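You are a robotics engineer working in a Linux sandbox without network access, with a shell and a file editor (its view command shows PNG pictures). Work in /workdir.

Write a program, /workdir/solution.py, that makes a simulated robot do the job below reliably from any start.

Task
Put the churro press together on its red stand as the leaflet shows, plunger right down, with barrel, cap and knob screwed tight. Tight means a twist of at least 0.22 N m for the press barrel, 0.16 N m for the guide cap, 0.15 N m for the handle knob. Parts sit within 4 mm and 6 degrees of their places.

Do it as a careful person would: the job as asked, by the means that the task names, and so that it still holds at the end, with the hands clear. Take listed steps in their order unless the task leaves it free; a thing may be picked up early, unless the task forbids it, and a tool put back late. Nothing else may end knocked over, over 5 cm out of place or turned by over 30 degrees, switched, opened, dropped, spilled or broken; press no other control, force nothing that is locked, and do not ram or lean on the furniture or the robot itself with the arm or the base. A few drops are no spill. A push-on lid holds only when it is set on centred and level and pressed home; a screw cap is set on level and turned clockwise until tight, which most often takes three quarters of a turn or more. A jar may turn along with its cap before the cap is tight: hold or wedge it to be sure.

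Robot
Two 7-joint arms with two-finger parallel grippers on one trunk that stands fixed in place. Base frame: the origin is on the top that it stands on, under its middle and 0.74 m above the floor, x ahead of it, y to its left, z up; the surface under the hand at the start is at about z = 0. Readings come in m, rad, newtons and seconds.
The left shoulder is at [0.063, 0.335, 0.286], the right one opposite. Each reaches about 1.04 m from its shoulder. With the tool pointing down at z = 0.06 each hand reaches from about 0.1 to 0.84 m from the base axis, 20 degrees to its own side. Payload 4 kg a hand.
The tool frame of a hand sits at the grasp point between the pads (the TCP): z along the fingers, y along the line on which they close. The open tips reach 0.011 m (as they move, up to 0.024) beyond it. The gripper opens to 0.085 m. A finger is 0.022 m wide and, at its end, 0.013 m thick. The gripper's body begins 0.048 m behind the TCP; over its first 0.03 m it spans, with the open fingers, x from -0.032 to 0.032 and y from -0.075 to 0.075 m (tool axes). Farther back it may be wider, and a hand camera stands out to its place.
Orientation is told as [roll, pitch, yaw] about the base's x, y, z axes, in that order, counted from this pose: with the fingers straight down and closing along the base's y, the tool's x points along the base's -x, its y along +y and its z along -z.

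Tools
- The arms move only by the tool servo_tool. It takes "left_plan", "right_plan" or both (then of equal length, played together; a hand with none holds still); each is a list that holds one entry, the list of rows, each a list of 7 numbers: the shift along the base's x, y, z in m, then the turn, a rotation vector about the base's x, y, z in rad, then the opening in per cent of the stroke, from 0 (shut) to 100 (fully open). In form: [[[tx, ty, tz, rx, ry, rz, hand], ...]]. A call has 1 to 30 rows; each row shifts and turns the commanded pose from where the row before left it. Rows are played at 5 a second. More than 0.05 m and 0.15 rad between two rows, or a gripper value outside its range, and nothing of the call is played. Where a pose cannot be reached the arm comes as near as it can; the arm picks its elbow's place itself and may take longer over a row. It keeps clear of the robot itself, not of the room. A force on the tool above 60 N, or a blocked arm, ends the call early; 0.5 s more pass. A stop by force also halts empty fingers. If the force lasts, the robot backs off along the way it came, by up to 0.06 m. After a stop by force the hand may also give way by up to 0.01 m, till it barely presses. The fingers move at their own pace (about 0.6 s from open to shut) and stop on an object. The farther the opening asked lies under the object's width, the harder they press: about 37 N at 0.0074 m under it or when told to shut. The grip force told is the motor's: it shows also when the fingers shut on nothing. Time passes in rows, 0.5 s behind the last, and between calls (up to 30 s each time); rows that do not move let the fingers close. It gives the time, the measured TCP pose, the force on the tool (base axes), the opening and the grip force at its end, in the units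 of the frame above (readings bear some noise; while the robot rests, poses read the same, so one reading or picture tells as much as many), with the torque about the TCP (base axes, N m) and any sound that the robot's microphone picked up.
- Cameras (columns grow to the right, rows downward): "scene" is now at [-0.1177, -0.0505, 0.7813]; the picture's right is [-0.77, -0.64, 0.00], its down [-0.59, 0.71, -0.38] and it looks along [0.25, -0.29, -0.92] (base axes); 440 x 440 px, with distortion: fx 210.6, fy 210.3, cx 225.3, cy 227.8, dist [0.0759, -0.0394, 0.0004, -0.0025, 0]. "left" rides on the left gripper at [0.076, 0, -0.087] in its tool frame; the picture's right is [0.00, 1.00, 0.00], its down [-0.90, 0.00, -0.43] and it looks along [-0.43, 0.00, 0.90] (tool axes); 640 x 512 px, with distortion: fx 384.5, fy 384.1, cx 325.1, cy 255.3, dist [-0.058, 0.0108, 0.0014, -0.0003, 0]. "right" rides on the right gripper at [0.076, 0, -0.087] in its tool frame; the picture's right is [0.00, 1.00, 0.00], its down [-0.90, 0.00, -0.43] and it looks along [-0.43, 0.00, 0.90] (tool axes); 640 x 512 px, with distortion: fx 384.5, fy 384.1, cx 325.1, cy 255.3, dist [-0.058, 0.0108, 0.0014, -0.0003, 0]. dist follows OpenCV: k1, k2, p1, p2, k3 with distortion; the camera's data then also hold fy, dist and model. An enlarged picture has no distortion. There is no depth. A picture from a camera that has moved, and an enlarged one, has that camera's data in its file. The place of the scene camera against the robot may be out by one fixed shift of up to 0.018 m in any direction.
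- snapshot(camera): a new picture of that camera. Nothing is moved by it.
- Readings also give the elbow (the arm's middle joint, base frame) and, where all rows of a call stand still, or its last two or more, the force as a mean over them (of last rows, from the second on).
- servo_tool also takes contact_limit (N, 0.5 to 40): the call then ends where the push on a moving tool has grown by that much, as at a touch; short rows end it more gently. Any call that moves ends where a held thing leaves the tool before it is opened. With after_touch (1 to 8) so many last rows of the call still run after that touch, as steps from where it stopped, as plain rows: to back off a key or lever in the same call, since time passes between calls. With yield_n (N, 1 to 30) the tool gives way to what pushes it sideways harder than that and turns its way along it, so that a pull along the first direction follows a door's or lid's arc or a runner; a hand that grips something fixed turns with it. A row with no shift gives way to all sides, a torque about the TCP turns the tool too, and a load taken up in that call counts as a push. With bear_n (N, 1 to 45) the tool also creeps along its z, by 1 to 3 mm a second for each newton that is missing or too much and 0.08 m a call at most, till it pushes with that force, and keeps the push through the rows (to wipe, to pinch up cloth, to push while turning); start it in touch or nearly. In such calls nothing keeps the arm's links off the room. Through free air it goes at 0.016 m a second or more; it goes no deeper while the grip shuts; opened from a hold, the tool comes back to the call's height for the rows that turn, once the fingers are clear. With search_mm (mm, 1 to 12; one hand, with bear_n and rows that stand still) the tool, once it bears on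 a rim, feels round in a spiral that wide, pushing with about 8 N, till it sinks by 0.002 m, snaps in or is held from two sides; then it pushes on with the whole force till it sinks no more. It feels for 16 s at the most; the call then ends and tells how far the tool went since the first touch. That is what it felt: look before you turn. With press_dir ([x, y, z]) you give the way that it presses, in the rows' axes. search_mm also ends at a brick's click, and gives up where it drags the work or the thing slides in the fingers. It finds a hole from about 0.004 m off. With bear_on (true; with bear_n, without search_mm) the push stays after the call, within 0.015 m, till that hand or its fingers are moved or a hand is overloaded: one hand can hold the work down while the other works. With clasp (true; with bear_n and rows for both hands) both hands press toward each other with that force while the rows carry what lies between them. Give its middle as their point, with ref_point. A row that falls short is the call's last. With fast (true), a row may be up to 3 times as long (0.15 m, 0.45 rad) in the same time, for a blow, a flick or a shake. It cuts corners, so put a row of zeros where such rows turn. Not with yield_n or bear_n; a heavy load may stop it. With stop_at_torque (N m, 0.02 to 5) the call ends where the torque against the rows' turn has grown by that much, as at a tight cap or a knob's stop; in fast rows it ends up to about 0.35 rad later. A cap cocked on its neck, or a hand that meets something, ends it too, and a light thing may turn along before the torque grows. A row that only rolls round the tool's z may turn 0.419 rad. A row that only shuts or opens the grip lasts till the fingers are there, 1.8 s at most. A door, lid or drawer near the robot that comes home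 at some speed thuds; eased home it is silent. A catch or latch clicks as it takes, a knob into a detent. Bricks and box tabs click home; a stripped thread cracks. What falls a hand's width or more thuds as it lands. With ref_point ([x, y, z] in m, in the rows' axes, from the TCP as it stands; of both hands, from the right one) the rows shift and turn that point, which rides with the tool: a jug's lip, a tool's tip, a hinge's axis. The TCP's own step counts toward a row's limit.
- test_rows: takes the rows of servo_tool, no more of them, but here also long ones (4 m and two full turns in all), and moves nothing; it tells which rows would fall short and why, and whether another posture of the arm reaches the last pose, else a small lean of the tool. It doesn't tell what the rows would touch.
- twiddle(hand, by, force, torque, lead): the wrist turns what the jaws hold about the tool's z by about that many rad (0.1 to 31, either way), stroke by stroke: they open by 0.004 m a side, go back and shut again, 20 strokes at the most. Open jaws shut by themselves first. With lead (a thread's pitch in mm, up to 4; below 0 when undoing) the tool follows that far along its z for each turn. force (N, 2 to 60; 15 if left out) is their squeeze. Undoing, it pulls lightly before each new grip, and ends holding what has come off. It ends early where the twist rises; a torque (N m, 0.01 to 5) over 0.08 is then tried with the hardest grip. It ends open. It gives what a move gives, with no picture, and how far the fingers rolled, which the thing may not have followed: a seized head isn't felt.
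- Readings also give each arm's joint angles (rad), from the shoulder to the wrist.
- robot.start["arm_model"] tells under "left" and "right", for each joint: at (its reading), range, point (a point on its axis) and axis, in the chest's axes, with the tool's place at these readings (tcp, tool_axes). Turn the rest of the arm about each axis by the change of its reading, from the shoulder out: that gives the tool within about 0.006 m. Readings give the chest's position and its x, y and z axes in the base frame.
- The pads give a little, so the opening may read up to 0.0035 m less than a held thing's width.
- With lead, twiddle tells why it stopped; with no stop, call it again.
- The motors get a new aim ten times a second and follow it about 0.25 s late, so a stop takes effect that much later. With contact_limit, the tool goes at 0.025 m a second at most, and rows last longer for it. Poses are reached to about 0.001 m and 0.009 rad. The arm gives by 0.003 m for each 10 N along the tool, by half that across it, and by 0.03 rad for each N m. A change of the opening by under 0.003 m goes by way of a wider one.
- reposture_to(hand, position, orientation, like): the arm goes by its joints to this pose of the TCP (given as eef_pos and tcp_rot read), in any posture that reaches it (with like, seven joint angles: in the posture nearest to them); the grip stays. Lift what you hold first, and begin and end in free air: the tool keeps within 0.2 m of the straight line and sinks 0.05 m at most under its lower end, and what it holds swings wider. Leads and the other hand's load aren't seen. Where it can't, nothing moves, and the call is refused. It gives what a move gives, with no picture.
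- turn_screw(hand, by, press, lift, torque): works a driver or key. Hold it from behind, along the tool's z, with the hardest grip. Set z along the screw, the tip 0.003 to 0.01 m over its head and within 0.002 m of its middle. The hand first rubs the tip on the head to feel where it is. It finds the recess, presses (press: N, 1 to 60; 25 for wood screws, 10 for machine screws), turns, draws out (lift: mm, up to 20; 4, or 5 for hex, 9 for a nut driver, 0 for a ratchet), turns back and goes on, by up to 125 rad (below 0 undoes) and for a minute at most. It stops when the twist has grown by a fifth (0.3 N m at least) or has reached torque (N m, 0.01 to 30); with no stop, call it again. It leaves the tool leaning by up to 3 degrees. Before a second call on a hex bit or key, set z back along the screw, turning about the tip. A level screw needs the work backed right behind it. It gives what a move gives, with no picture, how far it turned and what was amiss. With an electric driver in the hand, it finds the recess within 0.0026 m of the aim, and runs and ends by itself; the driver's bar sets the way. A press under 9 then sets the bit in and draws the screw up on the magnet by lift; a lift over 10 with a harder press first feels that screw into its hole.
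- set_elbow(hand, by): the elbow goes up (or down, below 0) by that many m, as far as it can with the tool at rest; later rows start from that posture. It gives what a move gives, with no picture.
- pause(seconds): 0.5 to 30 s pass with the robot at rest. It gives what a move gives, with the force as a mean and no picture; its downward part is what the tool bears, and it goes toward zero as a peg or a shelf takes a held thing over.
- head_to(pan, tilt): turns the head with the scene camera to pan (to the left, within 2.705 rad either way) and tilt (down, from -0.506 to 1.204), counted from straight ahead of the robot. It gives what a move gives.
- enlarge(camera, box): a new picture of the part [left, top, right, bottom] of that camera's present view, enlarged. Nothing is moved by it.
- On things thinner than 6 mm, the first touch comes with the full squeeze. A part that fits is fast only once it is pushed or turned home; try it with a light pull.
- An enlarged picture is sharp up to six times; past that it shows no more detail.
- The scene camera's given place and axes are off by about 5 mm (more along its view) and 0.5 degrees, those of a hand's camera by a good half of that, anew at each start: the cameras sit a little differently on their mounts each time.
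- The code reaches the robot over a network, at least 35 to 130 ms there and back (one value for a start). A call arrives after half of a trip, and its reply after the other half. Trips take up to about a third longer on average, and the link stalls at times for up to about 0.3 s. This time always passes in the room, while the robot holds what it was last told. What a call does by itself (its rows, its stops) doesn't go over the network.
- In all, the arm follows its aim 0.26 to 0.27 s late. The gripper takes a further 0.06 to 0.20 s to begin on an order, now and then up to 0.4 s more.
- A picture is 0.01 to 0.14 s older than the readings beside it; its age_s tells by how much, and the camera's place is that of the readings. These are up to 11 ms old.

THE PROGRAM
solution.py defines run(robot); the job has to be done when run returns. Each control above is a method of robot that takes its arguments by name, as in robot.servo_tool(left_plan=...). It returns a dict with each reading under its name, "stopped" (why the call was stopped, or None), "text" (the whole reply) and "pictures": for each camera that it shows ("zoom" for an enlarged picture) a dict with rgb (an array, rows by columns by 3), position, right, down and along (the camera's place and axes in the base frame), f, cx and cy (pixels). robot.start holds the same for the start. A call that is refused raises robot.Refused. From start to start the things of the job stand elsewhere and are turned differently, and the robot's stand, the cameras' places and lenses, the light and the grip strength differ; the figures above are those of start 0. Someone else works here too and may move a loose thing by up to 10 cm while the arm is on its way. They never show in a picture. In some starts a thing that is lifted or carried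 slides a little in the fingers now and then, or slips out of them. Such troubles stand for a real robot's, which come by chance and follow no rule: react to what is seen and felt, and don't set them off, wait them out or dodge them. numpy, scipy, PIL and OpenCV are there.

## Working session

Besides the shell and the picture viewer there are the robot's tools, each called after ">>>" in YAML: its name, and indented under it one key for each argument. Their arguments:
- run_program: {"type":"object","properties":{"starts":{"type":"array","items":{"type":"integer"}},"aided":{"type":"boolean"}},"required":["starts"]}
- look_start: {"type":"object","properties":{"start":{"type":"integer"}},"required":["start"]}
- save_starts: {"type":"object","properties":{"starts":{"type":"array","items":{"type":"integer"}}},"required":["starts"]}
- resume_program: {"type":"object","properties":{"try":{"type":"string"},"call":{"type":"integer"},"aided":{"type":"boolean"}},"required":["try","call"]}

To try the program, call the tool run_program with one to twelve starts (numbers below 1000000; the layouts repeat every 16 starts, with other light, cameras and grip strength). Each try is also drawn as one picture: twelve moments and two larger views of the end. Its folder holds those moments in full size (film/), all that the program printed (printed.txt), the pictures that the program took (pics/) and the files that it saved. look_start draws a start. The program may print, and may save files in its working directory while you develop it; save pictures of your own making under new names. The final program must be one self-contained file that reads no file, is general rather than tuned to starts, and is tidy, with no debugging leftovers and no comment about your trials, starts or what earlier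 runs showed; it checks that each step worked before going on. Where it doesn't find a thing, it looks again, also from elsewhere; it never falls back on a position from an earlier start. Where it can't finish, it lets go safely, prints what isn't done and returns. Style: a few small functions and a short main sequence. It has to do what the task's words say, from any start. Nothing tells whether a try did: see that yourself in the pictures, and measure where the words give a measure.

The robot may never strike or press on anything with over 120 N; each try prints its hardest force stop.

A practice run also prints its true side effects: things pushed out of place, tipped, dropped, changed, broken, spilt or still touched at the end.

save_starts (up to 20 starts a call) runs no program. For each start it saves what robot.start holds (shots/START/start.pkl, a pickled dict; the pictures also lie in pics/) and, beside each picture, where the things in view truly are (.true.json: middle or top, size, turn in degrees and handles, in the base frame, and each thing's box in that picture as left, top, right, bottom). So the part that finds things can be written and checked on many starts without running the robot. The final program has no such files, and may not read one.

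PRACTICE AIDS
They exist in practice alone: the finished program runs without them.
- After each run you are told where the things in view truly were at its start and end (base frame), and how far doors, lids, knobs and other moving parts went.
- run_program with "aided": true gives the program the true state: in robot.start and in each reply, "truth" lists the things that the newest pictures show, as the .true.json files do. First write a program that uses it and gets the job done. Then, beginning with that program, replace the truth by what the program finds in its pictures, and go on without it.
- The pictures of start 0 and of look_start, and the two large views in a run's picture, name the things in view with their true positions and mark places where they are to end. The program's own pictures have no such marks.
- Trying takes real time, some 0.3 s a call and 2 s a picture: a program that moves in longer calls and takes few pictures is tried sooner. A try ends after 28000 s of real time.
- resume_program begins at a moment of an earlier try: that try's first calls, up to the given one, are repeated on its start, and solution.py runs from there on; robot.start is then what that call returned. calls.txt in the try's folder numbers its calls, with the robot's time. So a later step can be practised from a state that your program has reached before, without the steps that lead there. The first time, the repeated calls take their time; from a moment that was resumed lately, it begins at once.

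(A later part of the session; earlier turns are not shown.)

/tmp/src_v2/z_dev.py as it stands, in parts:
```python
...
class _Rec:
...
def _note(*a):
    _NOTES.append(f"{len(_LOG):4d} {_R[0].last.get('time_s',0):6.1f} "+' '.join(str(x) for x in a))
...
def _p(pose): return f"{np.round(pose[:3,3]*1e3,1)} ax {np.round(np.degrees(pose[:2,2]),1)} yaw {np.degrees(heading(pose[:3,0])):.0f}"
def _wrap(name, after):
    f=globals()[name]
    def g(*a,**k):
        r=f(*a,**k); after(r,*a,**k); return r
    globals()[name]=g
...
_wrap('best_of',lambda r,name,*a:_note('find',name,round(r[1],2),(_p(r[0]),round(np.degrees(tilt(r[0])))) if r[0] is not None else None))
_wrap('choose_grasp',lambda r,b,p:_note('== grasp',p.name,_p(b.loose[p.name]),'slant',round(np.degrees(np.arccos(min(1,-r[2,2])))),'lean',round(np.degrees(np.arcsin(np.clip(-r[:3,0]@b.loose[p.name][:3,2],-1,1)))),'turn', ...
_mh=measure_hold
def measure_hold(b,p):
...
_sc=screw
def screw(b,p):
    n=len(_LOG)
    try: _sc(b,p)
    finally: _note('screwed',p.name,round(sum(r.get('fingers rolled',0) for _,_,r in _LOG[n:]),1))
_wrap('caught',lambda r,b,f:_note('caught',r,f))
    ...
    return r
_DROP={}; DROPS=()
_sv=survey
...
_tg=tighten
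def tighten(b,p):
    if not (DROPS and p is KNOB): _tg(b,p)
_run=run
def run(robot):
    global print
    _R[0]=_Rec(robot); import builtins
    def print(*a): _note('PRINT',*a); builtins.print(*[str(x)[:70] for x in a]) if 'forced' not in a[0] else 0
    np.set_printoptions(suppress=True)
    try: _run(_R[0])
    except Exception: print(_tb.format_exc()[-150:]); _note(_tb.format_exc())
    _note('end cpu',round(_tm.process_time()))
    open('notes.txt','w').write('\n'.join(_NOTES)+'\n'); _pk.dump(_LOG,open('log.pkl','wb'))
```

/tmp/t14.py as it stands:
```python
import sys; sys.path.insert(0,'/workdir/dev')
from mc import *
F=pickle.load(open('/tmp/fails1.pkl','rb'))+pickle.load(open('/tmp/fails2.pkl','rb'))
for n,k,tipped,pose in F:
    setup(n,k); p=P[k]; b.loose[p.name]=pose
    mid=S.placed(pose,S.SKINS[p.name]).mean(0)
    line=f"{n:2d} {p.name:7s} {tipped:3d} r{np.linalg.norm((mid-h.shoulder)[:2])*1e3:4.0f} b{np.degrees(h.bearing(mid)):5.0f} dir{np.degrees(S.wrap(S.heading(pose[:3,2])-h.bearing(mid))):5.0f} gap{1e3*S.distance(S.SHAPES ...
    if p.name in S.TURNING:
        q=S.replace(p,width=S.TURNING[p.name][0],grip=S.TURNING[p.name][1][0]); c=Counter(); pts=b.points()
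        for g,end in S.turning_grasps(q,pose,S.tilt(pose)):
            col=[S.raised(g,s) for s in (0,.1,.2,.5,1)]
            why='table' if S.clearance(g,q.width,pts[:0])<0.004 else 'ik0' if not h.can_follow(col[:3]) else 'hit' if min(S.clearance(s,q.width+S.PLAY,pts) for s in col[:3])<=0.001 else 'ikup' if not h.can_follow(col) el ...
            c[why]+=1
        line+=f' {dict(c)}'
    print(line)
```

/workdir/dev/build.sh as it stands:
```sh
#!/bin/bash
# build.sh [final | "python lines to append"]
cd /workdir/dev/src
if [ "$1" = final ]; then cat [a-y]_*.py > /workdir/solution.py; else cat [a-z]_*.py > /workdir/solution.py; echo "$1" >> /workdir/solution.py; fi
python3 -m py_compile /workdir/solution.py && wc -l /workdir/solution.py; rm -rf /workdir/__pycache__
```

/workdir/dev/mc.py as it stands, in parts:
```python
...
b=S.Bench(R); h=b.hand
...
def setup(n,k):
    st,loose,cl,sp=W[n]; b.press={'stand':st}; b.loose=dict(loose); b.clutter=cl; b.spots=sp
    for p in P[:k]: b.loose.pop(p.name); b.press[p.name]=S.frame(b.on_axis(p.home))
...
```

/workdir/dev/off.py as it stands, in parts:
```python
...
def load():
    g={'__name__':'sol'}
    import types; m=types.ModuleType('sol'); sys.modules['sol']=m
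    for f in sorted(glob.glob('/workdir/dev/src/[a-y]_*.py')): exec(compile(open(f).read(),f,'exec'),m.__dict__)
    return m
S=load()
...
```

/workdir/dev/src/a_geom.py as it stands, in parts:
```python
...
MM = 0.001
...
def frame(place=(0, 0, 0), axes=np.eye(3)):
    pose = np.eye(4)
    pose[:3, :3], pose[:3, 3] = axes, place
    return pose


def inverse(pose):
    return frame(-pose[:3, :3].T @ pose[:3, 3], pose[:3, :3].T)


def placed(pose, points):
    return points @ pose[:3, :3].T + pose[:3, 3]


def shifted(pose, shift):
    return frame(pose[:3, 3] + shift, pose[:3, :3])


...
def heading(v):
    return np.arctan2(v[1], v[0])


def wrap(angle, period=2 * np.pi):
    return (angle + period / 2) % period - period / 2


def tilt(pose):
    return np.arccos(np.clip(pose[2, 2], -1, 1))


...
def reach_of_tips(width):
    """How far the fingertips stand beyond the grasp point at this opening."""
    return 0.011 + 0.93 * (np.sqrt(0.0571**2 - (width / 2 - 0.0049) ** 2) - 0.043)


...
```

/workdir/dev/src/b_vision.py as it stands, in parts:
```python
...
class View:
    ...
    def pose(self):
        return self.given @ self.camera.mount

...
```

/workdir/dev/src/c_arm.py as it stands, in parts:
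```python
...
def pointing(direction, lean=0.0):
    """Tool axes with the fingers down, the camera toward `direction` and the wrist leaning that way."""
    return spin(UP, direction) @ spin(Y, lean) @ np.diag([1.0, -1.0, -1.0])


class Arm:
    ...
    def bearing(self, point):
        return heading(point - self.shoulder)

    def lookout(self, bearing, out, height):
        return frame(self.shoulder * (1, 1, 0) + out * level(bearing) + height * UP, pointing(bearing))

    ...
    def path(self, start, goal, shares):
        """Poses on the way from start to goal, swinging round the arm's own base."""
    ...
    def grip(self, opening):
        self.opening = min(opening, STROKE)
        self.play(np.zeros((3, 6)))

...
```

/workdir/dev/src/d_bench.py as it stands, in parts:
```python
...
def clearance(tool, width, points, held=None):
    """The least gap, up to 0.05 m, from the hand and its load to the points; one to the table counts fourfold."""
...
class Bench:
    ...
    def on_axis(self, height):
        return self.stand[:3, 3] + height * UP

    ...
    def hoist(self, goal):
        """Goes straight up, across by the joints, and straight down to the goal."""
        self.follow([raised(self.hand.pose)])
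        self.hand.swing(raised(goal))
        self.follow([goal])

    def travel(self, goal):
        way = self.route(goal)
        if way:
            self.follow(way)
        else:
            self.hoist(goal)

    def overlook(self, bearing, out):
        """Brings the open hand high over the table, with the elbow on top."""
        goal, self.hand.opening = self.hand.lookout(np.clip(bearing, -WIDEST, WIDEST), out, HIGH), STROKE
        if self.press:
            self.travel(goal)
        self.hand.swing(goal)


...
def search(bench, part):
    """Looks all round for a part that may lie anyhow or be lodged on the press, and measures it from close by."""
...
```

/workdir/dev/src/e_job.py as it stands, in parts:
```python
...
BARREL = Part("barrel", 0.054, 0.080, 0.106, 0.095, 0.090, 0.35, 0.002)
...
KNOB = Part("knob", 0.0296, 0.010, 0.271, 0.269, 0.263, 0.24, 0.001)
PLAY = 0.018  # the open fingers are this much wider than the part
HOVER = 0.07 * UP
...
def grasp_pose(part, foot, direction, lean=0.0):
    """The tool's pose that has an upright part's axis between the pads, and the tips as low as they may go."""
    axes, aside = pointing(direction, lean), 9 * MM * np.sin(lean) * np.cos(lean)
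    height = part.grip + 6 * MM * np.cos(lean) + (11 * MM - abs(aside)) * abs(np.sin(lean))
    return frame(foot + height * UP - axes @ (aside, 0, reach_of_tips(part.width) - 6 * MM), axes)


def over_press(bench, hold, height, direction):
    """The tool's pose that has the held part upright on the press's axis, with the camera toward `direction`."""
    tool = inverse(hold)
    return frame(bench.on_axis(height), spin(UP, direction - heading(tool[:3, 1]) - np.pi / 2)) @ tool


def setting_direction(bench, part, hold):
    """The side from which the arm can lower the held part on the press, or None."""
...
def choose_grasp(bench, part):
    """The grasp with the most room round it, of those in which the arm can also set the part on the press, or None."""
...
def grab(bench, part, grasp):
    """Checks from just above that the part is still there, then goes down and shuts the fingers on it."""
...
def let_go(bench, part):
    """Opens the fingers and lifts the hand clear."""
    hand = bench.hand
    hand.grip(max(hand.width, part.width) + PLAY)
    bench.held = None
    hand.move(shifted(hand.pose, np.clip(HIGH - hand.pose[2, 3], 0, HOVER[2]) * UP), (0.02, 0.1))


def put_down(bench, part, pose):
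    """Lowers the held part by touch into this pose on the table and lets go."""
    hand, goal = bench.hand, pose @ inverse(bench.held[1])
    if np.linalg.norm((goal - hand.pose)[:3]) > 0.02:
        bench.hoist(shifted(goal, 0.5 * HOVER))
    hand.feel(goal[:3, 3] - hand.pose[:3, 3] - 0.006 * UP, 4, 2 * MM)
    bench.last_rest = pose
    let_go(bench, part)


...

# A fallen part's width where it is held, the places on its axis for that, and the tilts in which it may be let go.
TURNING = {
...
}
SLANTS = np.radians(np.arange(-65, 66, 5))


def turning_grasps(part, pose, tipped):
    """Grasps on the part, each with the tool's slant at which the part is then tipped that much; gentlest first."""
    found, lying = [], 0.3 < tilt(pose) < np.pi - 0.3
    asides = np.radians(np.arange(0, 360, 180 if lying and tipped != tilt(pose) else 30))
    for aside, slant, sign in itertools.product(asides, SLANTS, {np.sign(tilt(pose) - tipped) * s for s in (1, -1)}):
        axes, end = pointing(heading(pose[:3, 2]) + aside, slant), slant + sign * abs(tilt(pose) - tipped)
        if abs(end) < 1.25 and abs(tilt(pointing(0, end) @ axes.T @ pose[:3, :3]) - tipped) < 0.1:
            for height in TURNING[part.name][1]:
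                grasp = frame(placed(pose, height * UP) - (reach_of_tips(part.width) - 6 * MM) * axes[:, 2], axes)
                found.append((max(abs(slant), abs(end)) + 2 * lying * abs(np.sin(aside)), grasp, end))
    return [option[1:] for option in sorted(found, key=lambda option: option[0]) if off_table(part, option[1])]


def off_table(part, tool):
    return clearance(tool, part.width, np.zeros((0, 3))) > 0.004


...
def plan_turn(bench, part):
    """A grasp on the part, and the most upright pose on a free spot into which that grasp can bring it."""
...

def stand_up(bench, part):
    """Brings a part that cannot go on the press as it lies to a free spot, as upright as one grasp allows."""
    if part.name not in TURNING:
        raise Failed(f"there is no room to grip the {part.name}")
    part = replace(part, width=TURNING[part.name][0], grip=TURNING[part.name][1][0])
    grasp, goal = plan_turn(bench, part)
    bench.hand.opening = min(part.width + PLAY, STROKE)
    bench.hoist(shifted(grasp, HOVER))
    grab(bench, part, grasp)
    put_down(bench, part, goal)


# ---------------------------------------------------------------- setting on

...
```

```bash
cd /workdir; python3 - <<'E'
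def sub(f,a,b,n=1):
    p='/workdir/dev/src/'+f; s=open(p).read(); assert s.count(a)>=1,(f,a); open(p,'w').write(s.replace(a,b,n))
f='e_job.py'
p='/workdir/dev/src/e_job.py'; s=open(p).read()
a=s.index("# A fallen part's width"); b=s.index('SLANTS =')
s=s[:a]+'''# For a fallen part: its width where it is held, the points (mm) at which it is held, and the tilts in which it may be let go.
TURNING = {
    "nozzle": (0.0528, [(0, 0, 34), (0, 0, 30)], (0, 63, 75, 104)),
    "barrel": (0.054, [(0, 0, 90), (0, 0, 25)], (0, 90)),
    "plunger": (0.012, [(0, 0, 85), (0, 0, 70)], (0, 97)),
    "cap": (0.0628, [(0, 0, 10), (0, 0, 14)], (0, 20, 40, 55, 65, 90)),
    "handle": (0.022, [(0, 0, 12), (40, 0, 12), (-40, 0, 12)], (0,)),
    "knob": (0.0296, [(0, 0, 19), (0, 0, 15)], (0, 67, 80, 90)),
}
'''+s[b:]
a=s.index('def turning_grasps'); b=s.index('def off_table')
s=s[:a]+'''def turning_grasps(part, pose, tipped):
    """Grasps on the part, each with the tool's slant at which the part is then tipped that much; gentlest first."""
    found, lying, turn = [], 0.3 < tilt(pose) < np.pi - 0.3, tilt(pose) - tipped
    along = heading(pose[:3, 2 if lying else 0])
    asides = np.radians(np.arange(0, 360, 180 if lying and turn else 30))
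    for aside, slant, swing in itertools.product(asides, SLANTS, {turn, -turn}):
        axes, end = pointing(along + aside, slant), slant + swing
        if abs(end) < 1.25 and abs(tilt(pointing(0, end) @ axes.T @ pose[:3, :3]) - tipped) < 0.1:
            for point in placed(pose, MM * np.array(TURNING[part.name][1])):
                grasp = frame(point - (reach_of_tips(part.width) - 6 * MM) * axes[:, 2], axes)
                found.append((max(abs(slant), abs(end)) + (lying or part.name == "handle") * 2 * abs(np.sin(aside)), grasp, end))
    return [option[1:] for option in sorted(found, key=lambda option: option[0]) if off_table(part, option[1])]


'''+s[b:]
a=s.index('def stand_up'); b=s.index('# ---------------------------------------------------------------- setting on')
s=s[:a]+'''def stand_up(bench, part):
    """Brings a part that cannot go on the press as it lies to a free spot, as upright as one grasp allows."""
    width, points, _ = TURNING[part.name]
    part = replace(part, width=width, grip=points[0][2] * MM)
    grasp, goal = plan_turn(bench, part)
    bench.hand.opening = part.width + PLAY
    bench.hoist(shifted(grasp, HOVER))
    grab(bench, part, grasp)
    bench.hoist(shifted(goal @ inverse(bench.held[1]), HOVER))
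    put_down(bench, part, goal)


'''+s[b:]
open(p,'w').write(s)
sub(f,'''    if np.linalg.norm((goal - hand.pose)[:3]) > 0.02:
        bench.hoist(shifted(goal, 0.5 * HOVER))
''','''    bench.travel(shifted(goal, HOVER / 2))
''')
sub(f,'''    hand.grip(max(hand.width, part.width) + PLAY)
''','''    hand.grip(hand.opening or max(hand.width, part.width) + PLAY)
''')
f='z_dev.py'
sub(f,"_wrap('choose_grasp',lambda r,b,p:_note(","_wrap('choose_grasp',lambda r,b,p:_note('no direct grasp',p.name) if r is None else _note(")
sub(f,"_mh=measure_hold","""_wrap('plan_turn',lambda r,b,p:_note('== turn',p.name,'from tilt',round(np.degrees(tilt(b.loose[p.name]))),'slant',round(180-np.degrees(tilt(r[0]))),'to',_p(r[1]),'tilt',round(np.degrees(tilt(r[1]))),'end slant',round(180-np.degrees(tilt(r[1]@inverse(b.loose[p.name])@r[0]))),'cpu',round(_tm.process_time())))
_wrap('grab',lambda r,b,p,g:_note('grabbed',p.name,b.hand.width))
_mh=measure_hold""")
sub(f,"""    try: _sc(b,p)
""","""    try: return _sc(b,p)
""")
sub(f,"""    if not (DROPS and p is KNOB): _tg(b,p)
""","""    return True if DROPS and p is KNOB else _tg(b,p)
""")
sub(f,"""    _note('end cpu',""","""    _note('min elbow x',min(r['right_elbow'][0] for _,_,r in _LOG if 'right_elbow' in r))
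    _note('end cpu',""")
E
sed -i 's/grip=S.TURNING\[p.name\]\[1\]\[0\]/grip=0.01/' dev/mc.py /tmp/t14.py
cat > dev/plan16.py <<'E'
import sys; sys.path.insert(0,'/workdir/dev')
from mc import *
def setpose(p,w):
    h.readings['right_eef_pos']=p[:3,3]; h.readings['right_tcp_rot']=Rot.from_matrix(p[:3,:3]@S.FLIP).as_euler('xyz'); h.readings['right_width']=w
log=[]
def mv(p,*a,**k): log.append('m'); setpose(p,h.width)
def sw(p,*a,**k): log.append('S'); setpose(p,h.width)
h.move=mv; h.swing=sw
def take():
    s=''.join(log); log.clear(); return s
for n in sorted(W):
    setup(n,0); line=f'{n:2d}'; t=time.time(); setpose(h.lookout(0,0.3,0.4),0.085)
    for p in P:
        try:
            f=b.loose[p.name][:3,3]; take()
            b.overlook(h.bearing(f), np.clip(np.linalg.norm((f - h.shoulder)[:2]) + 0.08, 0.28, 0.46)); n0=take().count('S')-1
            r=S.choose_grasp(b,p); h.opening=p.width+S.PLAY; b.travel(S.shifted(r,S.HOVER)); n1=take().count('S')
            line+=f" |{p.name[:3]} r{np.linalg.norm((f-b.hand.shoulder)[:2])*1e3:3.0f} l{np.degrees(np.arccos(min(1,-r[2,2]))):2.0f} t{np.degrees(S.wrap(S.heading(r[:3,0])-b.hand.bearing(f))):3.0f} c{1e3*S.clearance(r,p.width+S.PLAY,b.points(p.name)):2.0f}"
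            b.held=(p.name,S.inverse(r)@b.loose.pop(p.name)); h.opening=0; setpose(h.pose,p.width)
            d=S.setting_direction(b,p,b.held[1]); b.travel(S.over_press(b,b.held[1],p.entry+0.025,d)); n2=take().count('S')
            setpose(S.shifted(S.over_press(b,b.held[1],p.rest,d),S.HOVER),p.width+S.PLAY); b.held=None
            b.press[p.name]=S.frame(b.on_axis(p.home)); h.opening=S.STROKE
            b.travel(S.shifted(S.grasp_pose(p,b.on_axis(p.home),h.bearing(b.on_axis(0))),S.HOVER))
            line+=f" d{d-h.bearing(b.on_axis(0)):.1f} {n0}{n1}{n2}{take().count('S')}"
        except (S.Failed,TypeError) as e: line+=f' | {e}'; b.held=None; b.loose.pop(p.name,None)
    print(line,round(time.time()-t,1))
E
export OMP_NUM_THREADS=1 OPENBLAS_NUM_THREADS=1; (timeout 550 python3 dev/mc.py 3 200 04 > /tmp/mc1.txt 2>&1 &) ; timeout 500 python3 dev/plan16.py; sleep 60; cat /tmp/mc1.txt
```

```text
 0 |noz r256 l16 t 60 c41 d-0.0 0000 |bar r135 l22 t  0 c50 d-0.0 0000 |plu r262 l 0 t  0 c50 d-0.0 0000 |cap r294 l 0 t  0 c50 d-0.0 0000 |han r262 l 0 t-38 c18 d0.8 0000 |kno r347 l16 t-150 c48 d-0.0 0000 5.7
 1 |noz r381 l 0 t 30 c17 d-0.0 0000 |bar r399 l 0 t  0 c50 d-0.0 0000 |plu r152 l16 t 60 c27 d-0.0 0000 |cap r257 l 0 t  0 c39 d-0.0 0000 |han r144 l22 t-25 c18 d0.8 0000 |kno r307 l 0 t  0 c23 d-0.0 0000 3.9
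 2 |noz r292 l16 t 15 c37 d-0.0 0000 |bar r195 l 8 t  0 c50 d-0.0 0000 |plu r238 l 0 t  0 c50 d-0.0 0000 |cap r310 l 0 t  0 c46 d-0.0 0000 |han r285 l 8 t-70 c18 d0.8 0000 |kno r181 l16 t-30 c48 d-0.0 0000 5.0
 3 |noz r467 l 0 t  0 c19 d-0.0 0000 |bar r315 l 8 t 30 c48 d-0.0 0000 |plu r137 l16 t 30 c50 d-0.0 0000 |cap r 96 l34 t  0 c35 d-0.0 0000 |han r247 l 8 t-36 c18 d0.8 0000 |kno r166 l34 t 75 c15 d-0.0 0000 4.1
 4 |noz r381 l 0 t-30 c23 d-0.0 0000 |bar r406 l 0 t  0 c50 d-0.0 0000 |plu r115 l22 t 30 c38 d-0.0 0000 |cap r180 l16 t  0 c50 d-0.0 0000 |han r313 l 0 t-47 c14 d0.8 0000 |kno r 92 l34 t 30 c14 d-0.0 0000 4.6
 5 |noz r478 l 0 t  0 c30 d-0.0 0000 |bar r394 l 8 t  0 c50 d-0.0 0000 |plu r245 l16 t 60 c50 d-0.0 0000 |cap r216 l 8 t-15 c41 d-0.0 0000 |han r237 l34 t101 c17 d0.8 0000 |kno r130 l40 t 75 c14 d0.8 0000 4.7
 6 |noz r267 l28 t-45 c14 d-0.0 0000 |bar r150 l16 t  0 c43 d-0.0 0000 |plu r180 l 8 t  0 c50 d-0.0 0000 |cap r292 l 0 t  0 c50 d-0.0 0000 |han r304 l 0 t-71 c 7 d0.8 0000 |kno r235 l 8 t  0 c37 d-0.0 0000 5.6
 7 |noz r208 l16 t  0 c15 d-0.0 0000 |bar r136 l22 t  0 c50 d-0.0 0000 |plu r105 l22 t  0 c37 d-0.0 0000 |cap r328 l 0 t  0 c26 d-0.0 0000 |han r270 l28 t 59 c14 d0.8 0000 |kno r183 l16 t  0 c15 d-0.0 0000 4.7
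 8 |noz r 97 l40 t-60 c 3 d-0.0 0000 |bar r198 l 8 t  0 c50 d-0.0 0000 |plu r225 l 0 t  0 c50 d-0.0 0000 |cap r331 l 0 t  0 c50 d-0.0 0000 |han r285 l 8 t 61 c18 d0.8 0000 |kno r254 l 0 t  0 c49 d-0.0 0000 4.3
 9 |noz r309 l 0 t  0 c26 d-0.0 0000 |bar r409 l 0 t  0 c50 d-0.0 0000 |plu r107 l22 t  0 c39 d-0.0 0000 |cap r252 l 0 t  0 c42 d-0.0 0000 |han r361 l 8 t 64 c11 d0.8 0000 |kno r 92 l34 t 15 c23 d-0.0 0000 3.7
10 |noz r278 l16 t  0 c40 d-0.0 0000 |bar r108 l28 t  0 c49 d-0.0 0000 |plu r113 l22 t-30 c36 d-0.0 0000 |cap r316 l 0 t  0 c50 d-0.0 0000 |han r366 l 0 t-45 c18 d0.8 0000 |kno r287 l 0 t  0 c49 d-0.0 0000 3.9
11 |noz r512 l 0 t  0 c50 d-0.0 0000 |bar r359 l 0 t  0 c50 d-0.0 0000 |plu r106 l34 t 60 c16 d-0.0 0000 |cap r156 l22 t-45 c50 d-0.0 0000 |han r324 l 0 t-56 c18 d0.8 0000 |kno r247 l 8 t 15 c20 d-0.0 0000 3.8
12 |noz r403 l 0 t  0 c20 d-0.0 0000 |bar r325 l 8 t  0 c50 d-0.0 0000 |plu r186 l16 t 45 c50 d-0.0 0000 |cap r208 l 8 t  0 c50 d-0.0 0000 |han r365 l 0 t-61 c18 d0.8 0000 |kno r151 l22 t  0 c18 d-0.0 0000 3.9
13 |noz r510 l 0 t  0 c50 d-0.0 0000 |bar r339 l 0 t-30 c50 d-0.0 0000 |plu r 97 l28 t 15 c26 d-0.0 0000 |cap r334 l 0 t  0 c34 d-0.0 0000 |han r204 l16 t 48 c18 d0.8 0000 |kno r188 l16 t  0 c33 d-0.0 0000 4.2
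14 |noz r101 l46 t-30 c17 d-0.0 0000 |bar r172 l16 t  0 c50 d-0.0 0000 |plu r232 l 0 t  0 c50 d-0.0 0000 |cap r288 l 0 t  0 c35 d-0.0 0000 |han r295 l 8 t-77 c18 d0.8 0000 |kno r244 l 8 t  0 c49 d-0.0 0000 5.2
15 |noz r325 l16 t  0 c18 d-0.0 0000 |bar r190 l 8 t  0 c50 d-0.0 0000 |plu r200 l 8 t  0 c50 d-0.0 0000 |cap r323 l 0 t  0 c20 d-0.0 0000 |han r340 l 0 t-53 c16 d0.8 0000 |kno r270 l 0 t  0 c49 d-0.0 0000 5.8
```

```bash
cd /workdir; sleep 45; cat /tmp/mc1.txt; python3 - <<'E'
p='/workdir/dev/src/z_dev.py'; s=open(p).read()
s=s.replace("_DROP={}; DROPS=()","_DROP={}; DROPS=(); WRONG_END=False\n_se=search\ndef search(b,p):\n    global WRONG_END\n    _se(b,p)\n    if WRONG_END and p is BARREL and abs(tilt(b.loose['barrel'])-1.57)<0.3: WRONG_END=False; b.loose['barrel']=b.loose['barrel']@END_FOR_END; _note('flipped on purpose')")
open(p,'w').write(s)
E
dev/build.sh "DROPS=('nozzle','barrel','plunger','cap','handle','knob')"
```

```text
1466 /workdir/solution.py
```

```bash
cd /workdir && ls && cat /tmp/mc1.txt 2>/dev/null | tail -20; wc -l dev/src/*; cat dev/build.sh; ls runs 2>/dev/null | tail -5
```

```text
dev
pics
runs
shots
solution.py
start0
  251 dev/src/a_geom.py
  308 dev/src/b_vision.py
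  150 dev/src/c_arm.py
  219 dev/src/d_bench.py
  442 dev/src/e_job.py
   95 dev/src/z_dev.py
 1465 total
#!/bin/bash
# build.sh [final | "python lines to append"]
cd /workdir/dev/src
if [ "$1" = final ]; then cat [a-y]_*.py > /workdir/solution.py; else cat [a-z]_*.py > /workdir/solution.py; echo "$1" >> /workdir/solution.py; fi
python3 -m py_compile /workdir/solution.py && wc -l /workdir/solution.py; rm -rf /workdir/__pycache__
023_start69
023_start71
023_start72
023_start84
023_start86
```

```bash
cd /workdir && cat dev/src/e_job.py
```

```text
# ---------------------------------------------------------------- picking up


@dataclass
class Part:
    """A part's sizes in m; its heights on the press are those of its foot over the table."""

    name: str
    width: float  # between the fingers
    grip: float  # the fingertips stay this far over its foot
    entry: float  # below this height it may touch the press
    rest: float  # it is let go at this height
    home: float  # it belongs at this height
    twist: float = 0.0  # it is tightened with this many N m
    pitch: float = 0.0


NOZZLE = Part("nozzle", 0.0454, 0.037, 0.096, 0.0595, 0.057)
BARREL = Part("barrel", 0.054, 0.080, 0.106, 0.095, 0.090, 0.35, 0.002)
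PLUNGER = Part("plunger", 0.012, 0.109, 0.205, 0.106, 0.106)
CAP = Part("cap", 0.038, 0.0145, 0.271, 0.202, 0.197, 0.26, 0.002)
HANDLE = Part("handle", 0.022, 0.003, 0.271, 0.244, 0.244)
KNOB = Part("knob", 0.0296, 0.010, 0.271, 0.269, 0.263, 0.24, 0.001)
PLAY = 0.018  # the open fingers are this much wider than the part
HOVER = 0.07 * UP
LEANS = np.radians([0, 8, 16, 22, 28, 34, 40, 46])


def grasp_pose(part, foot, direction, lean=0.0):
    """The tool's pose that has an upright part's axis between the pads, and the tips as low as they may go."""
    axes, aside = pointing(direction, lean), 9 * MM * np.sin(lean) * np.cos(lean)
    height = part.grip + 6 * MM * np.cos(lean) + (11 * MM - abs(aside)) * abs(np.sin(lean))
    return frame(foot + height * UP - axes @ (aside, 0, reach_of_tips(part.width) - 6 * MM), axes)


def over_press(bench, hold, height, direction):
    """The tool's pose that has the held part upright on the press's axis, with the camera toward `direction`."""
    tool = inverse(hold)
    return frame(bench.on_axis(height), spin(UP, direction - heading(tool[:3, 1]) - np.pi / 2)) @ tool


def setting_direction(bench, part, hold):
    """The side from which the arm can lower the held part on the press, or None."""
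    hand, points = bench.hand, bench.points(part.name)
    heights = np.linspace(part.rest, max(part.rest + HOVER[2], part.entry + 0.025), 3)
    for turn in sorted(np.arange(-2.4, 2.5, 0.4), key=lambda turn: abs(turn - 0.8 * (part is HANDLE))):
        direction = hand.bearing(bench.on_axis(0)) + turn
        poses = [over_press(bench, hold, height, direction) for height in heights]
        if hand.can_follow(poses) and min(clearance(pose, part.width + PLAY, points) for pose in poses) > 0.001:
            return direction
    return None


def grasps(hand, part, pose):
    """All the ways to grip a standing part that the arm reaches, each with a cost for its awkwardness."""
    front = heading(pose[:3, :3].T @ level(hand.bearing(pose[:3, 3])))
    directions = (0, np.pi) if part is HANDLE else front + np.radians(np.arange(0, 360, 15))
    for direction, lean in itertools.product(directions, LEANS):
        grasp = pose @ grasp_pose(part, np.zeros(3), direction, lean)
        angles = hand.posture(grasp)
        if angles is not None and abs(angles[6]) < 2.4 and hand.can_follow([shifted(grasp, HOVER)]):
            yield 0.008 * (lean + lean**2) + 0.002 * angles[6] ** 2, grasp


def choose_grasp(bench, part):
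    """The grasp with the most room round it, of those in which the arm can also set the part on the press, or None."""
    pose, points, best, choice = bench.loose[part.name], bench.points(part.name), -1, None
    for cost, grasp in sorted(grasps(bench.hand, part, pose), key=lambda option: option[0]):
        if tilt(pose) > 0.3 or best > 0.021 - cost:
            break
        poses = [shifted(grasp, share * HOVER) for share in (0, 0.5, 1)]
        room, soft = (min(clearance(p, part.width + PLAY, near) for p in poses) for near in (points, bench.clutter))
        merit = min(room, 0.015) + 0.4 * np.clip(soft, -0.01, 0.015) - cost
        if room > 0.001 and merit > best and setting_direction(bench, part, inverse(grasp) @ pose) is not None:
            best, choice = merit, grasp
    return choice


def check_grip(bench, part):
    if abs(bench.hand.width - part.width + 0.001) > 0.004:
        raise Failed(f"the fingers are {bench.hand.width / MM:.0f} mm apart, so the {part.name} is not held properly")


def measure_hold(bench, part):
    """Measures how the part sits in the fingers now."""
    check_grip(bench, part)
    view = bench.look()
    axes, pose = view.tool[:3, :3], view.tool @ bench.held[1]
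    swing = np.cross(axes.T, pose[:3, 3] - view.tool[:3, 3]).T
    slack = np.block([[axes, swing], [np.zeros((3, 3)), axes]]) * (0.002, 0.0005, 0.002, 0.01, 0.05, 0.01)
    fits = [fit(part.name, pose, [view], slack, (5, 4, 3, 2, 2))]
    for angle in (0,) if fits[0][1][0] > 0.55 else (0, -0.13, 0.13, -0.28, 0.28, -0.5, 0.5):
        swung = turned(pose, spin(axes[:, 1], angle), view.tool[:3, 3])
        fits.append(fit(part.name, swung, [view], slack, (36, 12, 6, 5, 4, 3, 2, 2)))
    pose, support = max(fits, key=lambda item: item[1][0])
    if support[0] > SURE:
        bench.held = part.name, inverse(view.tool) @ pose


def grab(bench, part, grasp):
    """Checks from just above that the part is still there, then goes down and shuts the fingers on it."""
    hand, name = bench.hand, part.name
    pose, sure = judged(name, bench.loose[name], [bench.look()])
    if sure < SURE:
        raise Failed(f"the {name} is no longer where it was seen")
    grasp, bench.last_rest = pose @ inverse(bench.loose[name]) @ grasp, pose
    hand.move(shifted(grasp, HOVER * 0.9))
    if hand.feel(grasp[:3, 3] - hand.pose[:3, 3], 4, 5 * MM):
        raise Failed(f"the hand touched something on its way down to the {name}")
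    hand.centre(grasp)
    hand.grip(0)
    check_grip(bench, part)
    hold = inverse(hand.pose) @ pose
    bench.held = name, shifted(hold, -Y * placed(hold, part.grip * UP)[1])
    del bench.loose[name]


def pick(bench, part, grasp):
    hand = bench.hand
    hand.opening = part.width + PLAY
    bench.travel(shifted(grasp, HOVER))
    grab(bench, part, grasp)
    measure_hold(bench, part)
    hand.move(shifted(hand.pose, HOVER), (0.02, 0.1))


def let_go(bench, part):
    """Opens the fingers and lifts the hand clear."""
    hand = bench.hand
    hand.grip(hand.opening or max(hand.width, part.width) + PLAY)
    bench.held = None
    hand.move(shifted(hand.pose, np.clip(HIGH - hand.pose[2, 3], 0, HOVER[2]) * UP), (0.02, 0.1))


def put_down(bench, part, pose):
    """Lowers the held part by touch into this pose on the table and lets go."""
    hand, goal = bench.hand, pose @ inverse(bench.held[1])
    bench.travel(shifted(goal, HOVER / 2))
    hand.feel(goal[:3, 3] - hand.pose[:3, 3] - 0.006 * UP, 4, 2 * MM)
    bench.last_rest = pose
    let_go(bench, part)


@contextlib.contextmanager
def recovering(bench, part):
    """Reports trouble and frees the hand for a new attempt: a part still held goes back to where it last rested."""
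    try:
        yield
    except Failed as trouble:
        print(f"{part.name}: {trouble}")
        free_hand(bench, part)


def free_hand(bench, part):
    bench.hand.load()
    if bench.hand.width < 0.003:
        bench.held = None
    elif bench.held:
        put_down(bench, part, bench.last_rest)
    else:
        let_go(bench, part)


# ---------------------------------------------------------------- standing a fallen part up

# For a fallen part: its width where it is held, the points (mm) at which it is held, and the tilts in which it may be let go.
TURNING = {
    "nozzle": (0.0528, [(0, 0, 34), (0, 0, 30)], (0, 63, 75, 104)),
    "barrel": (0.054, [(0, 0, 90), (0, 0, 25)], (0, 90)),
    "plunger": (0.012, [(0, 0, 85), (0, 0, 70)], (0, 97)),
    "cap": (0.0628, [(0, 0, 10), (0, 0, 14)], (0, 20, 40, 55, 65, 90)),
    "handle": (0.022, [(0, 0, 12), (40, 0, 12), (-40, 0, 12)], (0,)),
    "knob": (0.0296, [(0, 0, 19), (0, 0, 15)], (0, 67, 80, 90)),
}
SLANTS = np.radians(np.arange(-65, 66, 5))


def turning_grasps(part, pose, tipped):
    """Grasps on the part, each with the tool's slant at which the part is then tipped that much; gentlest first."""
    found, lying, turn = [], 0.3 < tilt(pose) < np.pi - 0.3, tilt(pose) - tipped
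    along = heading(pose[:3, 2 if lying else 0])
    asides = np.radians(np.arange(0, 360, 180 if lying and turn else 30))
    for aside, slant, swing in itertools.product(asides, SLANTS, {turn, -turn}):
        axes, end = pointing(along + aside, slant), slant + swing
        if abs(end) < 1.25 and abs(tilt(pointing(0, end) @ axes.T @ pose[:3, :3]) - tipped) < 0.1:
            for point in placed(pose, MM * np.array(TURNING[part.name][1])):
                grasp = frame(point - (reach_of_tips(part.width) - 6 * MM) * axes[:, 2], axes)
                found.append((max(abs(slant), abs(end)) + (lying or part.name == "handle") * 2 * abs(np.sin(aside)), grasp, end))
    return [option[1:] for option in sorted(found, key=lambda option: option[0]) if off_table(part, option[1])]


def off_table(part, tool):
    return clearance(tool, part.width, np.zeros((0, 3))) > 0.004


def free_from_above(hand, part, tool, points):
    column = [raised(tool, share) for share in (0, 0.1, 0.2, 0.5, 1)]
    return hand.can_follow(column) and all(clearance(pose, part.width + PLAY, points) > 0.001 for pose in column[:3])


def free_place(bench, part, attitude, hold):
    """A free spot for the part in this attitude, where the hand can let go of it and, if it lies, take it again."""
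    hand, points = bench.hand, np.vstack([bench.points(part.name), bench.clutter])
    onward = turning_grasps(part, attitude, 0)[:6] if tilt(attitude) > 0.3 else []
    room = np.array([np.linalg.norm((points - spot)[:, :2], axis=1).min() for spot in bench.spots])
    merit = np.minimum(room, 0.09) - 0.3 * np.abs(np.linalg.norm((bench.spots - hand.shoulder)[:, :2], axis=1) - 0.36)
    spots = [bench.spots[i] for i in np.argsort(-merit) if room[i] > 0.05 and abs(hand.bearing(bench.spots[i])) < WIDEST]
    for spot, turn in itertools.product(spots, np.radians([90, -90, 60, -60, 120, -120, 30, -30, 150, -150, 0, 180])):
        move = frame(spot, spin(UP, hand.bearing(spot) + turn))
        goal = move @ attitude
        if free_from_above(hand, part, goal @ inverse(hold), points) and distance(SHAPES[part.name], goal, points).min() > ROOM:
            if not onward or any(free_from_above(hand, part, move @ grasp, points) for grasp, _ in onward):
                return goal
    return None


def plan_turn(bench, part):
    """A grasp on the part, and the most upright pose on a free spot into which that grasp can bring it."""
    pose, points = bench.loose[part.name], bench.points()
    for tipped in (*np.radians(TURNING[part.name][2]), tilt(pose)):
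        for grasp, end in turning_grasps(part, pose, tipped):
            hold = inverse(grasp) @ pose
            attitude = laid(part.name, pointing(0, end) @ hold[:3, :3])
            if off_table(part, attitude @ inverse(hold)) and free_from_above(bench.hand, part, grasp, points):
                goal = free_place(bench, part, attitude, hold)
                if goal is not None:
                    return grasp, goal
    raise Failed(f"there is no room to grip the {part.name}")


def stand_up(bench, part):
    """Brings a part that cannot go on the press as it lies to a free spot, as upright as one grasp allows."""
    width, points, _ = TURNING[part.name]
    part = replace(part, width=width, grip=points[0][2] * MM)
    grasp, goal = plan_turn(bench, part)
    bench.hand.opening = part.width + PLAY
    bench.hoist(shifted(grasp, HOVER))
    grab(bench, part, grasp)
    bench.hoist(shifted(goal @ inverse(bench.held[1]), HOVER))
    put_down(bench, part, goal)


# ---------------------------------------------------------------- setting on


def foot_height(bench):
    return (bench.hand.pose @ bench.held[1])[2, 3]


def lower(bench, part):
    """Lowers the held part till it touches; returns whether it is down in its place."""
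    bench.hand.feel((part.rest - 0.003 - foot_height(bench)) * UP, 4)
    check_grip(bench, part)
    if foot_height(bench) > part.rest + 2.5 * MM:
        measure_hold(bench, part)
    return foot_height(bench) < part.rest + 2.5 * MM


def feel_for_hole(bench):
    bench.hand.play(np.zeros((3, 6)), bear_n=6, search_mm=4, press_dir=[0, 0, -1])
    bench.hand.play([np.r_[1.5 * MM * UP, 0, 0, 0]])


def turn_pushing(bench, turns):
    """Turns the held part about its axis under a light push, so that it sinks where the square or thread lines up."""
    hand = bench.hand
    pivot = (hand.pose @ bench.held[1])[:3, 3] - hand.pose[:3, 3]
    hand.play([np.r_[0, 0, 0, turn * UP] for turn in turns], bear_n=4, press_dir=[0, 0, -1], ref_point=pivot.tolist())
    hand.play([np.r_[1.5 * MM * UP, 0, 0, 0]])


def caught(bench, free_load):
    """Starts the knob on its thread; if it has taken, a small lift brings the plunger and the handle along."""
    turn_pushing(bench, [0.08] * 5 + [-0.08] * 5)
    bench.hand.play([np.r_[1.5 * MM * UP, 0, 0, 0]] * 2)
    heavier = bench.hand.load() < free_load - 0.7
    return lower(bench, KNOB) and heavier


def set_on(bench, part):
    """Carries the held part over the press and lowers it into its place by touch."""
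    hand = bench.hand
    for _ in range(3):
        direction = setting_direction(bench, part, bench.held[1])
        if direction is None:
            raise Failed(f"the {part.name} sits too crooked in the fingers")
        bench.travel(over_press(bench, bench.held[1], part.entry + 0.025, direction))
        measure_hold(bench, part)
        goal = over_press(bench, bench.held[1], part.entry + 0.005, direction)
        hand.move(goal, (0.01, 0.05))
        hand.centre(goal, bench.held[1][:3, 3])
        free_load = hand.load()
        for attempt in range(4):
            if lower(bench, part) and (part is not KNOB or caught(bench, free_load)):
                return
            if part is HANDLE and attempt % 2 == 0 and foot_height(bench) < part.entry - 0.005:
                turn_pushing(bench, [0.055 if attempt else -0.055] * 30)
            elif attempt < 3:
                feel_for_hole(bench)
        short = foot_height(bench) - part.rest
        hand.move(shifted(hand.pose, (part.entry + 0.025 - foot_height(bench)) * UP), (0.01, 0.05))
    raise Failed(f"the {part.name} does not go into its place; it stops {short / MM:.0f} mm over it")


def clear_of_post(bench):
    """Turns the seated handle away from where the other hand is going to block it."""
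    hand, bearing = bench.hand, bench.hand.bearing(bench.on_axis(0))
    wanted = bearing + wrap(heading(bench.stand[:3, 0]) - 0.6 - bearing, np.pi)
    turn = wrap(wanted - heading(hand.pose[:3, 0]))
    hand.play([np.r_[MM * UP, 0, 0, 0]])
    hand.move(turned(hand.pose, spin(UP, turn), bench.on_axis(0)), (0.01, 0.08))
    lower(bench, HANDLE)


def seen_in_place(bench, part, height, direction=0.0):
    """Looks at the press from above, then from the sides; returns whether the part sits level on it at this height."""
    hand, name = bench.hand, part.name
    pose, slack = frame(bench.on_axis(height), spin(UP, direction)), np.diag([0.0005, 0.0005, 0.003, 0.02, 0.02, 0.1])
    hand.opening = STROKE
    for turn in (0, -1.2, 1.2):
        bench.press[name] = pose
        bench.travel(shifted(grasp_pose(part, pose[:3, 3], hand.bearing(pose[:3, 3]) + turn), HOVER))
        del bench.press[name]
        found, support = fit(name, pose, [bench.look()], slack, (8, 6, 4, 3, 2, 2))
        level_and_down = np.linalg.norm((found - pose)[:3, 3]) < 0.003 and tilt(found) < np.radians(4)
        if level_and_down and support[0] > (0.2 if part is PLUNGER else 0.4):
            bench.press[name] = found
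            return True
    return False


def put_in(bench, part):
    """Picks a part up and sets it on the press, starting afresh where it has moved, slips or will not go in."""
    name, direction = part.name, 0.0
    for attempt in range(8):
        with recovering(bench, part):
            if attempt > 1 or name not in bench.loose or not seen_again(bench, name):
                search(bench, part)
            grasp = choose_grasp(bench, part)
            if grasp is None:
                stand_up(bench, part)
                continue
            pick(bench, part, grasp)
            set_on(bench, part)
            if part is HANDLE:
                clear_of_post(bench)
            direction = heading((bench.hand.pose @ bench.held[1])[:3, 0])
            let_go(bench, part)
        if name not in bench.loose and seen_in_place(bench, part, part.rest if part.twist else part.home, direction):
            return
    raise Failed(f"the {name} could not be put in")


# ---------------------------------------------------------------- screwing


def screw(bench, part):
    """Turns a part down stroke by stroke; returns True when it is tight and False where it only spins."""
    hand, bearing, rolled = bench.hand, bench.hand.bearing(bench.on_axis(0)), 0.0
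    needed = 2 * np.pi * (part.rest - part.home) / part.pitch
    hand.opening = part.width + 0.012
    hand.move(shifted(grasp_pose(part, bench.on_axis(part.rest), bearing + 1.3), HOVER))
    while rolled < needed + 16:
        height = max(part.rest - part.pitch * rolled / (2 * np.pi), part.home)
        grasp = grasp_pose(part, bench.on_axis(height), bearing + 1.3)
        hand.move(grasp, (0.02, 0.35), fast=True)
        hand.centre(grasp)
        reply = hand.call("twiddle", hand=hand.side, by=2.6, force=22, torque=part.twist, lead=part.pitch / MM)
        rolled += reply["fingers rolled"]
        if reply["stopped"]:
            break
    let_go(bench, part)
    if reply["stopped"] and ("torque asked" not in reply["stopped"] or rolled < 0.6 * needed):
        raise Failed(f"the {part.name} jammed after {rolled:.0f} rad: {reply['stopped']}")
    return bool(reply["stopped"])


def block_handle(bench):
    """Sets the other hand's shut fingers in the way of the handle, where the leaflet has it end."""
    helper = bench.helper
    end = bench.stand[:3, 1] * np.sign(bench.stand[:3, 1] @ (helper.shoulder - bench.on_axis(0)))
    ahead = np.cross(end, UP)
    along = unit(-0.82 * end - 0.57 * ahead - 0.17 * UP)
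    across = unit(np.cross(along, UP))
    tip = bench.on_axis(HANDLE.home + 0.01) + 0.0445 * end + 0.021 * ahead
    post = frame(tip - reach_of_tips(0) * along, np.c_[np.cross(across, along), across, along])
    helper.grip(0)
    helper.swing(shifted(post, -0.22 * along))
    bench.way_back = [shifted(post, -0.22 * along)]
    helper.move(shifted(post, -0.04 * along))
    if helper.feel(post[:3, 3] - helper.pose[:3, 3], 5, 4 * MM):
        raise Failed("the other hand met something on its way to the handle")
    helper.centre(post)


def withdraw_helper(bench):
    while bench.way_back:
        bench.helper.move(bench.way_back.pop())


def tighten(bench, part):
    if part is KNOB:
        block_handle(bench)
    tight = screw(bench, part)
    withdraw_helper(bench)
    if tight and not seen_in_place(bench, part, part.home):
        raise Failed(f"the {part.name} is not seen screwed down")
    return tight


# ---------------------------------------------------------------- the job


def install(bench, part):
    """Puts a part in and tightens it. One that only spins is set on afresh, the barrel the other way up."""
    for _ in range(3):
        put_in(bench, part)
        if not part.twist or tighten(bench, part):
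            return
        bench.loose[part.name] = bench.press.pop(part.name)
        if part is BARREL:
            bench.loose[part.name] = frame(bench.on_axis(part.home)) @ END_FOR_END
            with recovering(bench, part):
                stand_up(bench, part)
    raise Failed(f"the {part.name} spins without coming tight")


def run(robot):
    bench, to_do = Bench(robot), [NOZZLE, BARREL, PLUNGER, CAP, HANDLE, KNOB]
    try:
        survey(bench)
        while to_do:
            install(bench, to_do[0])
            to_do.pop(0)
        if not seen_in_place(bench, HANDLE, HANDLE.home, heading(bench.stand[:3, 1])):
            print("not done: the handle is not seen right down and across the stand")
    except (Failed, robot.Refused) as trouble:
        print(f"not done: {', '.join(part.name for part in to_do)} ({trouble})")
        for step in (withdraw_helper, lambda bench: to_do and free_hand(bench, to_do[0])):
            with contextlib.suppress(Failed, robot.Refused):
                step(bench)
```

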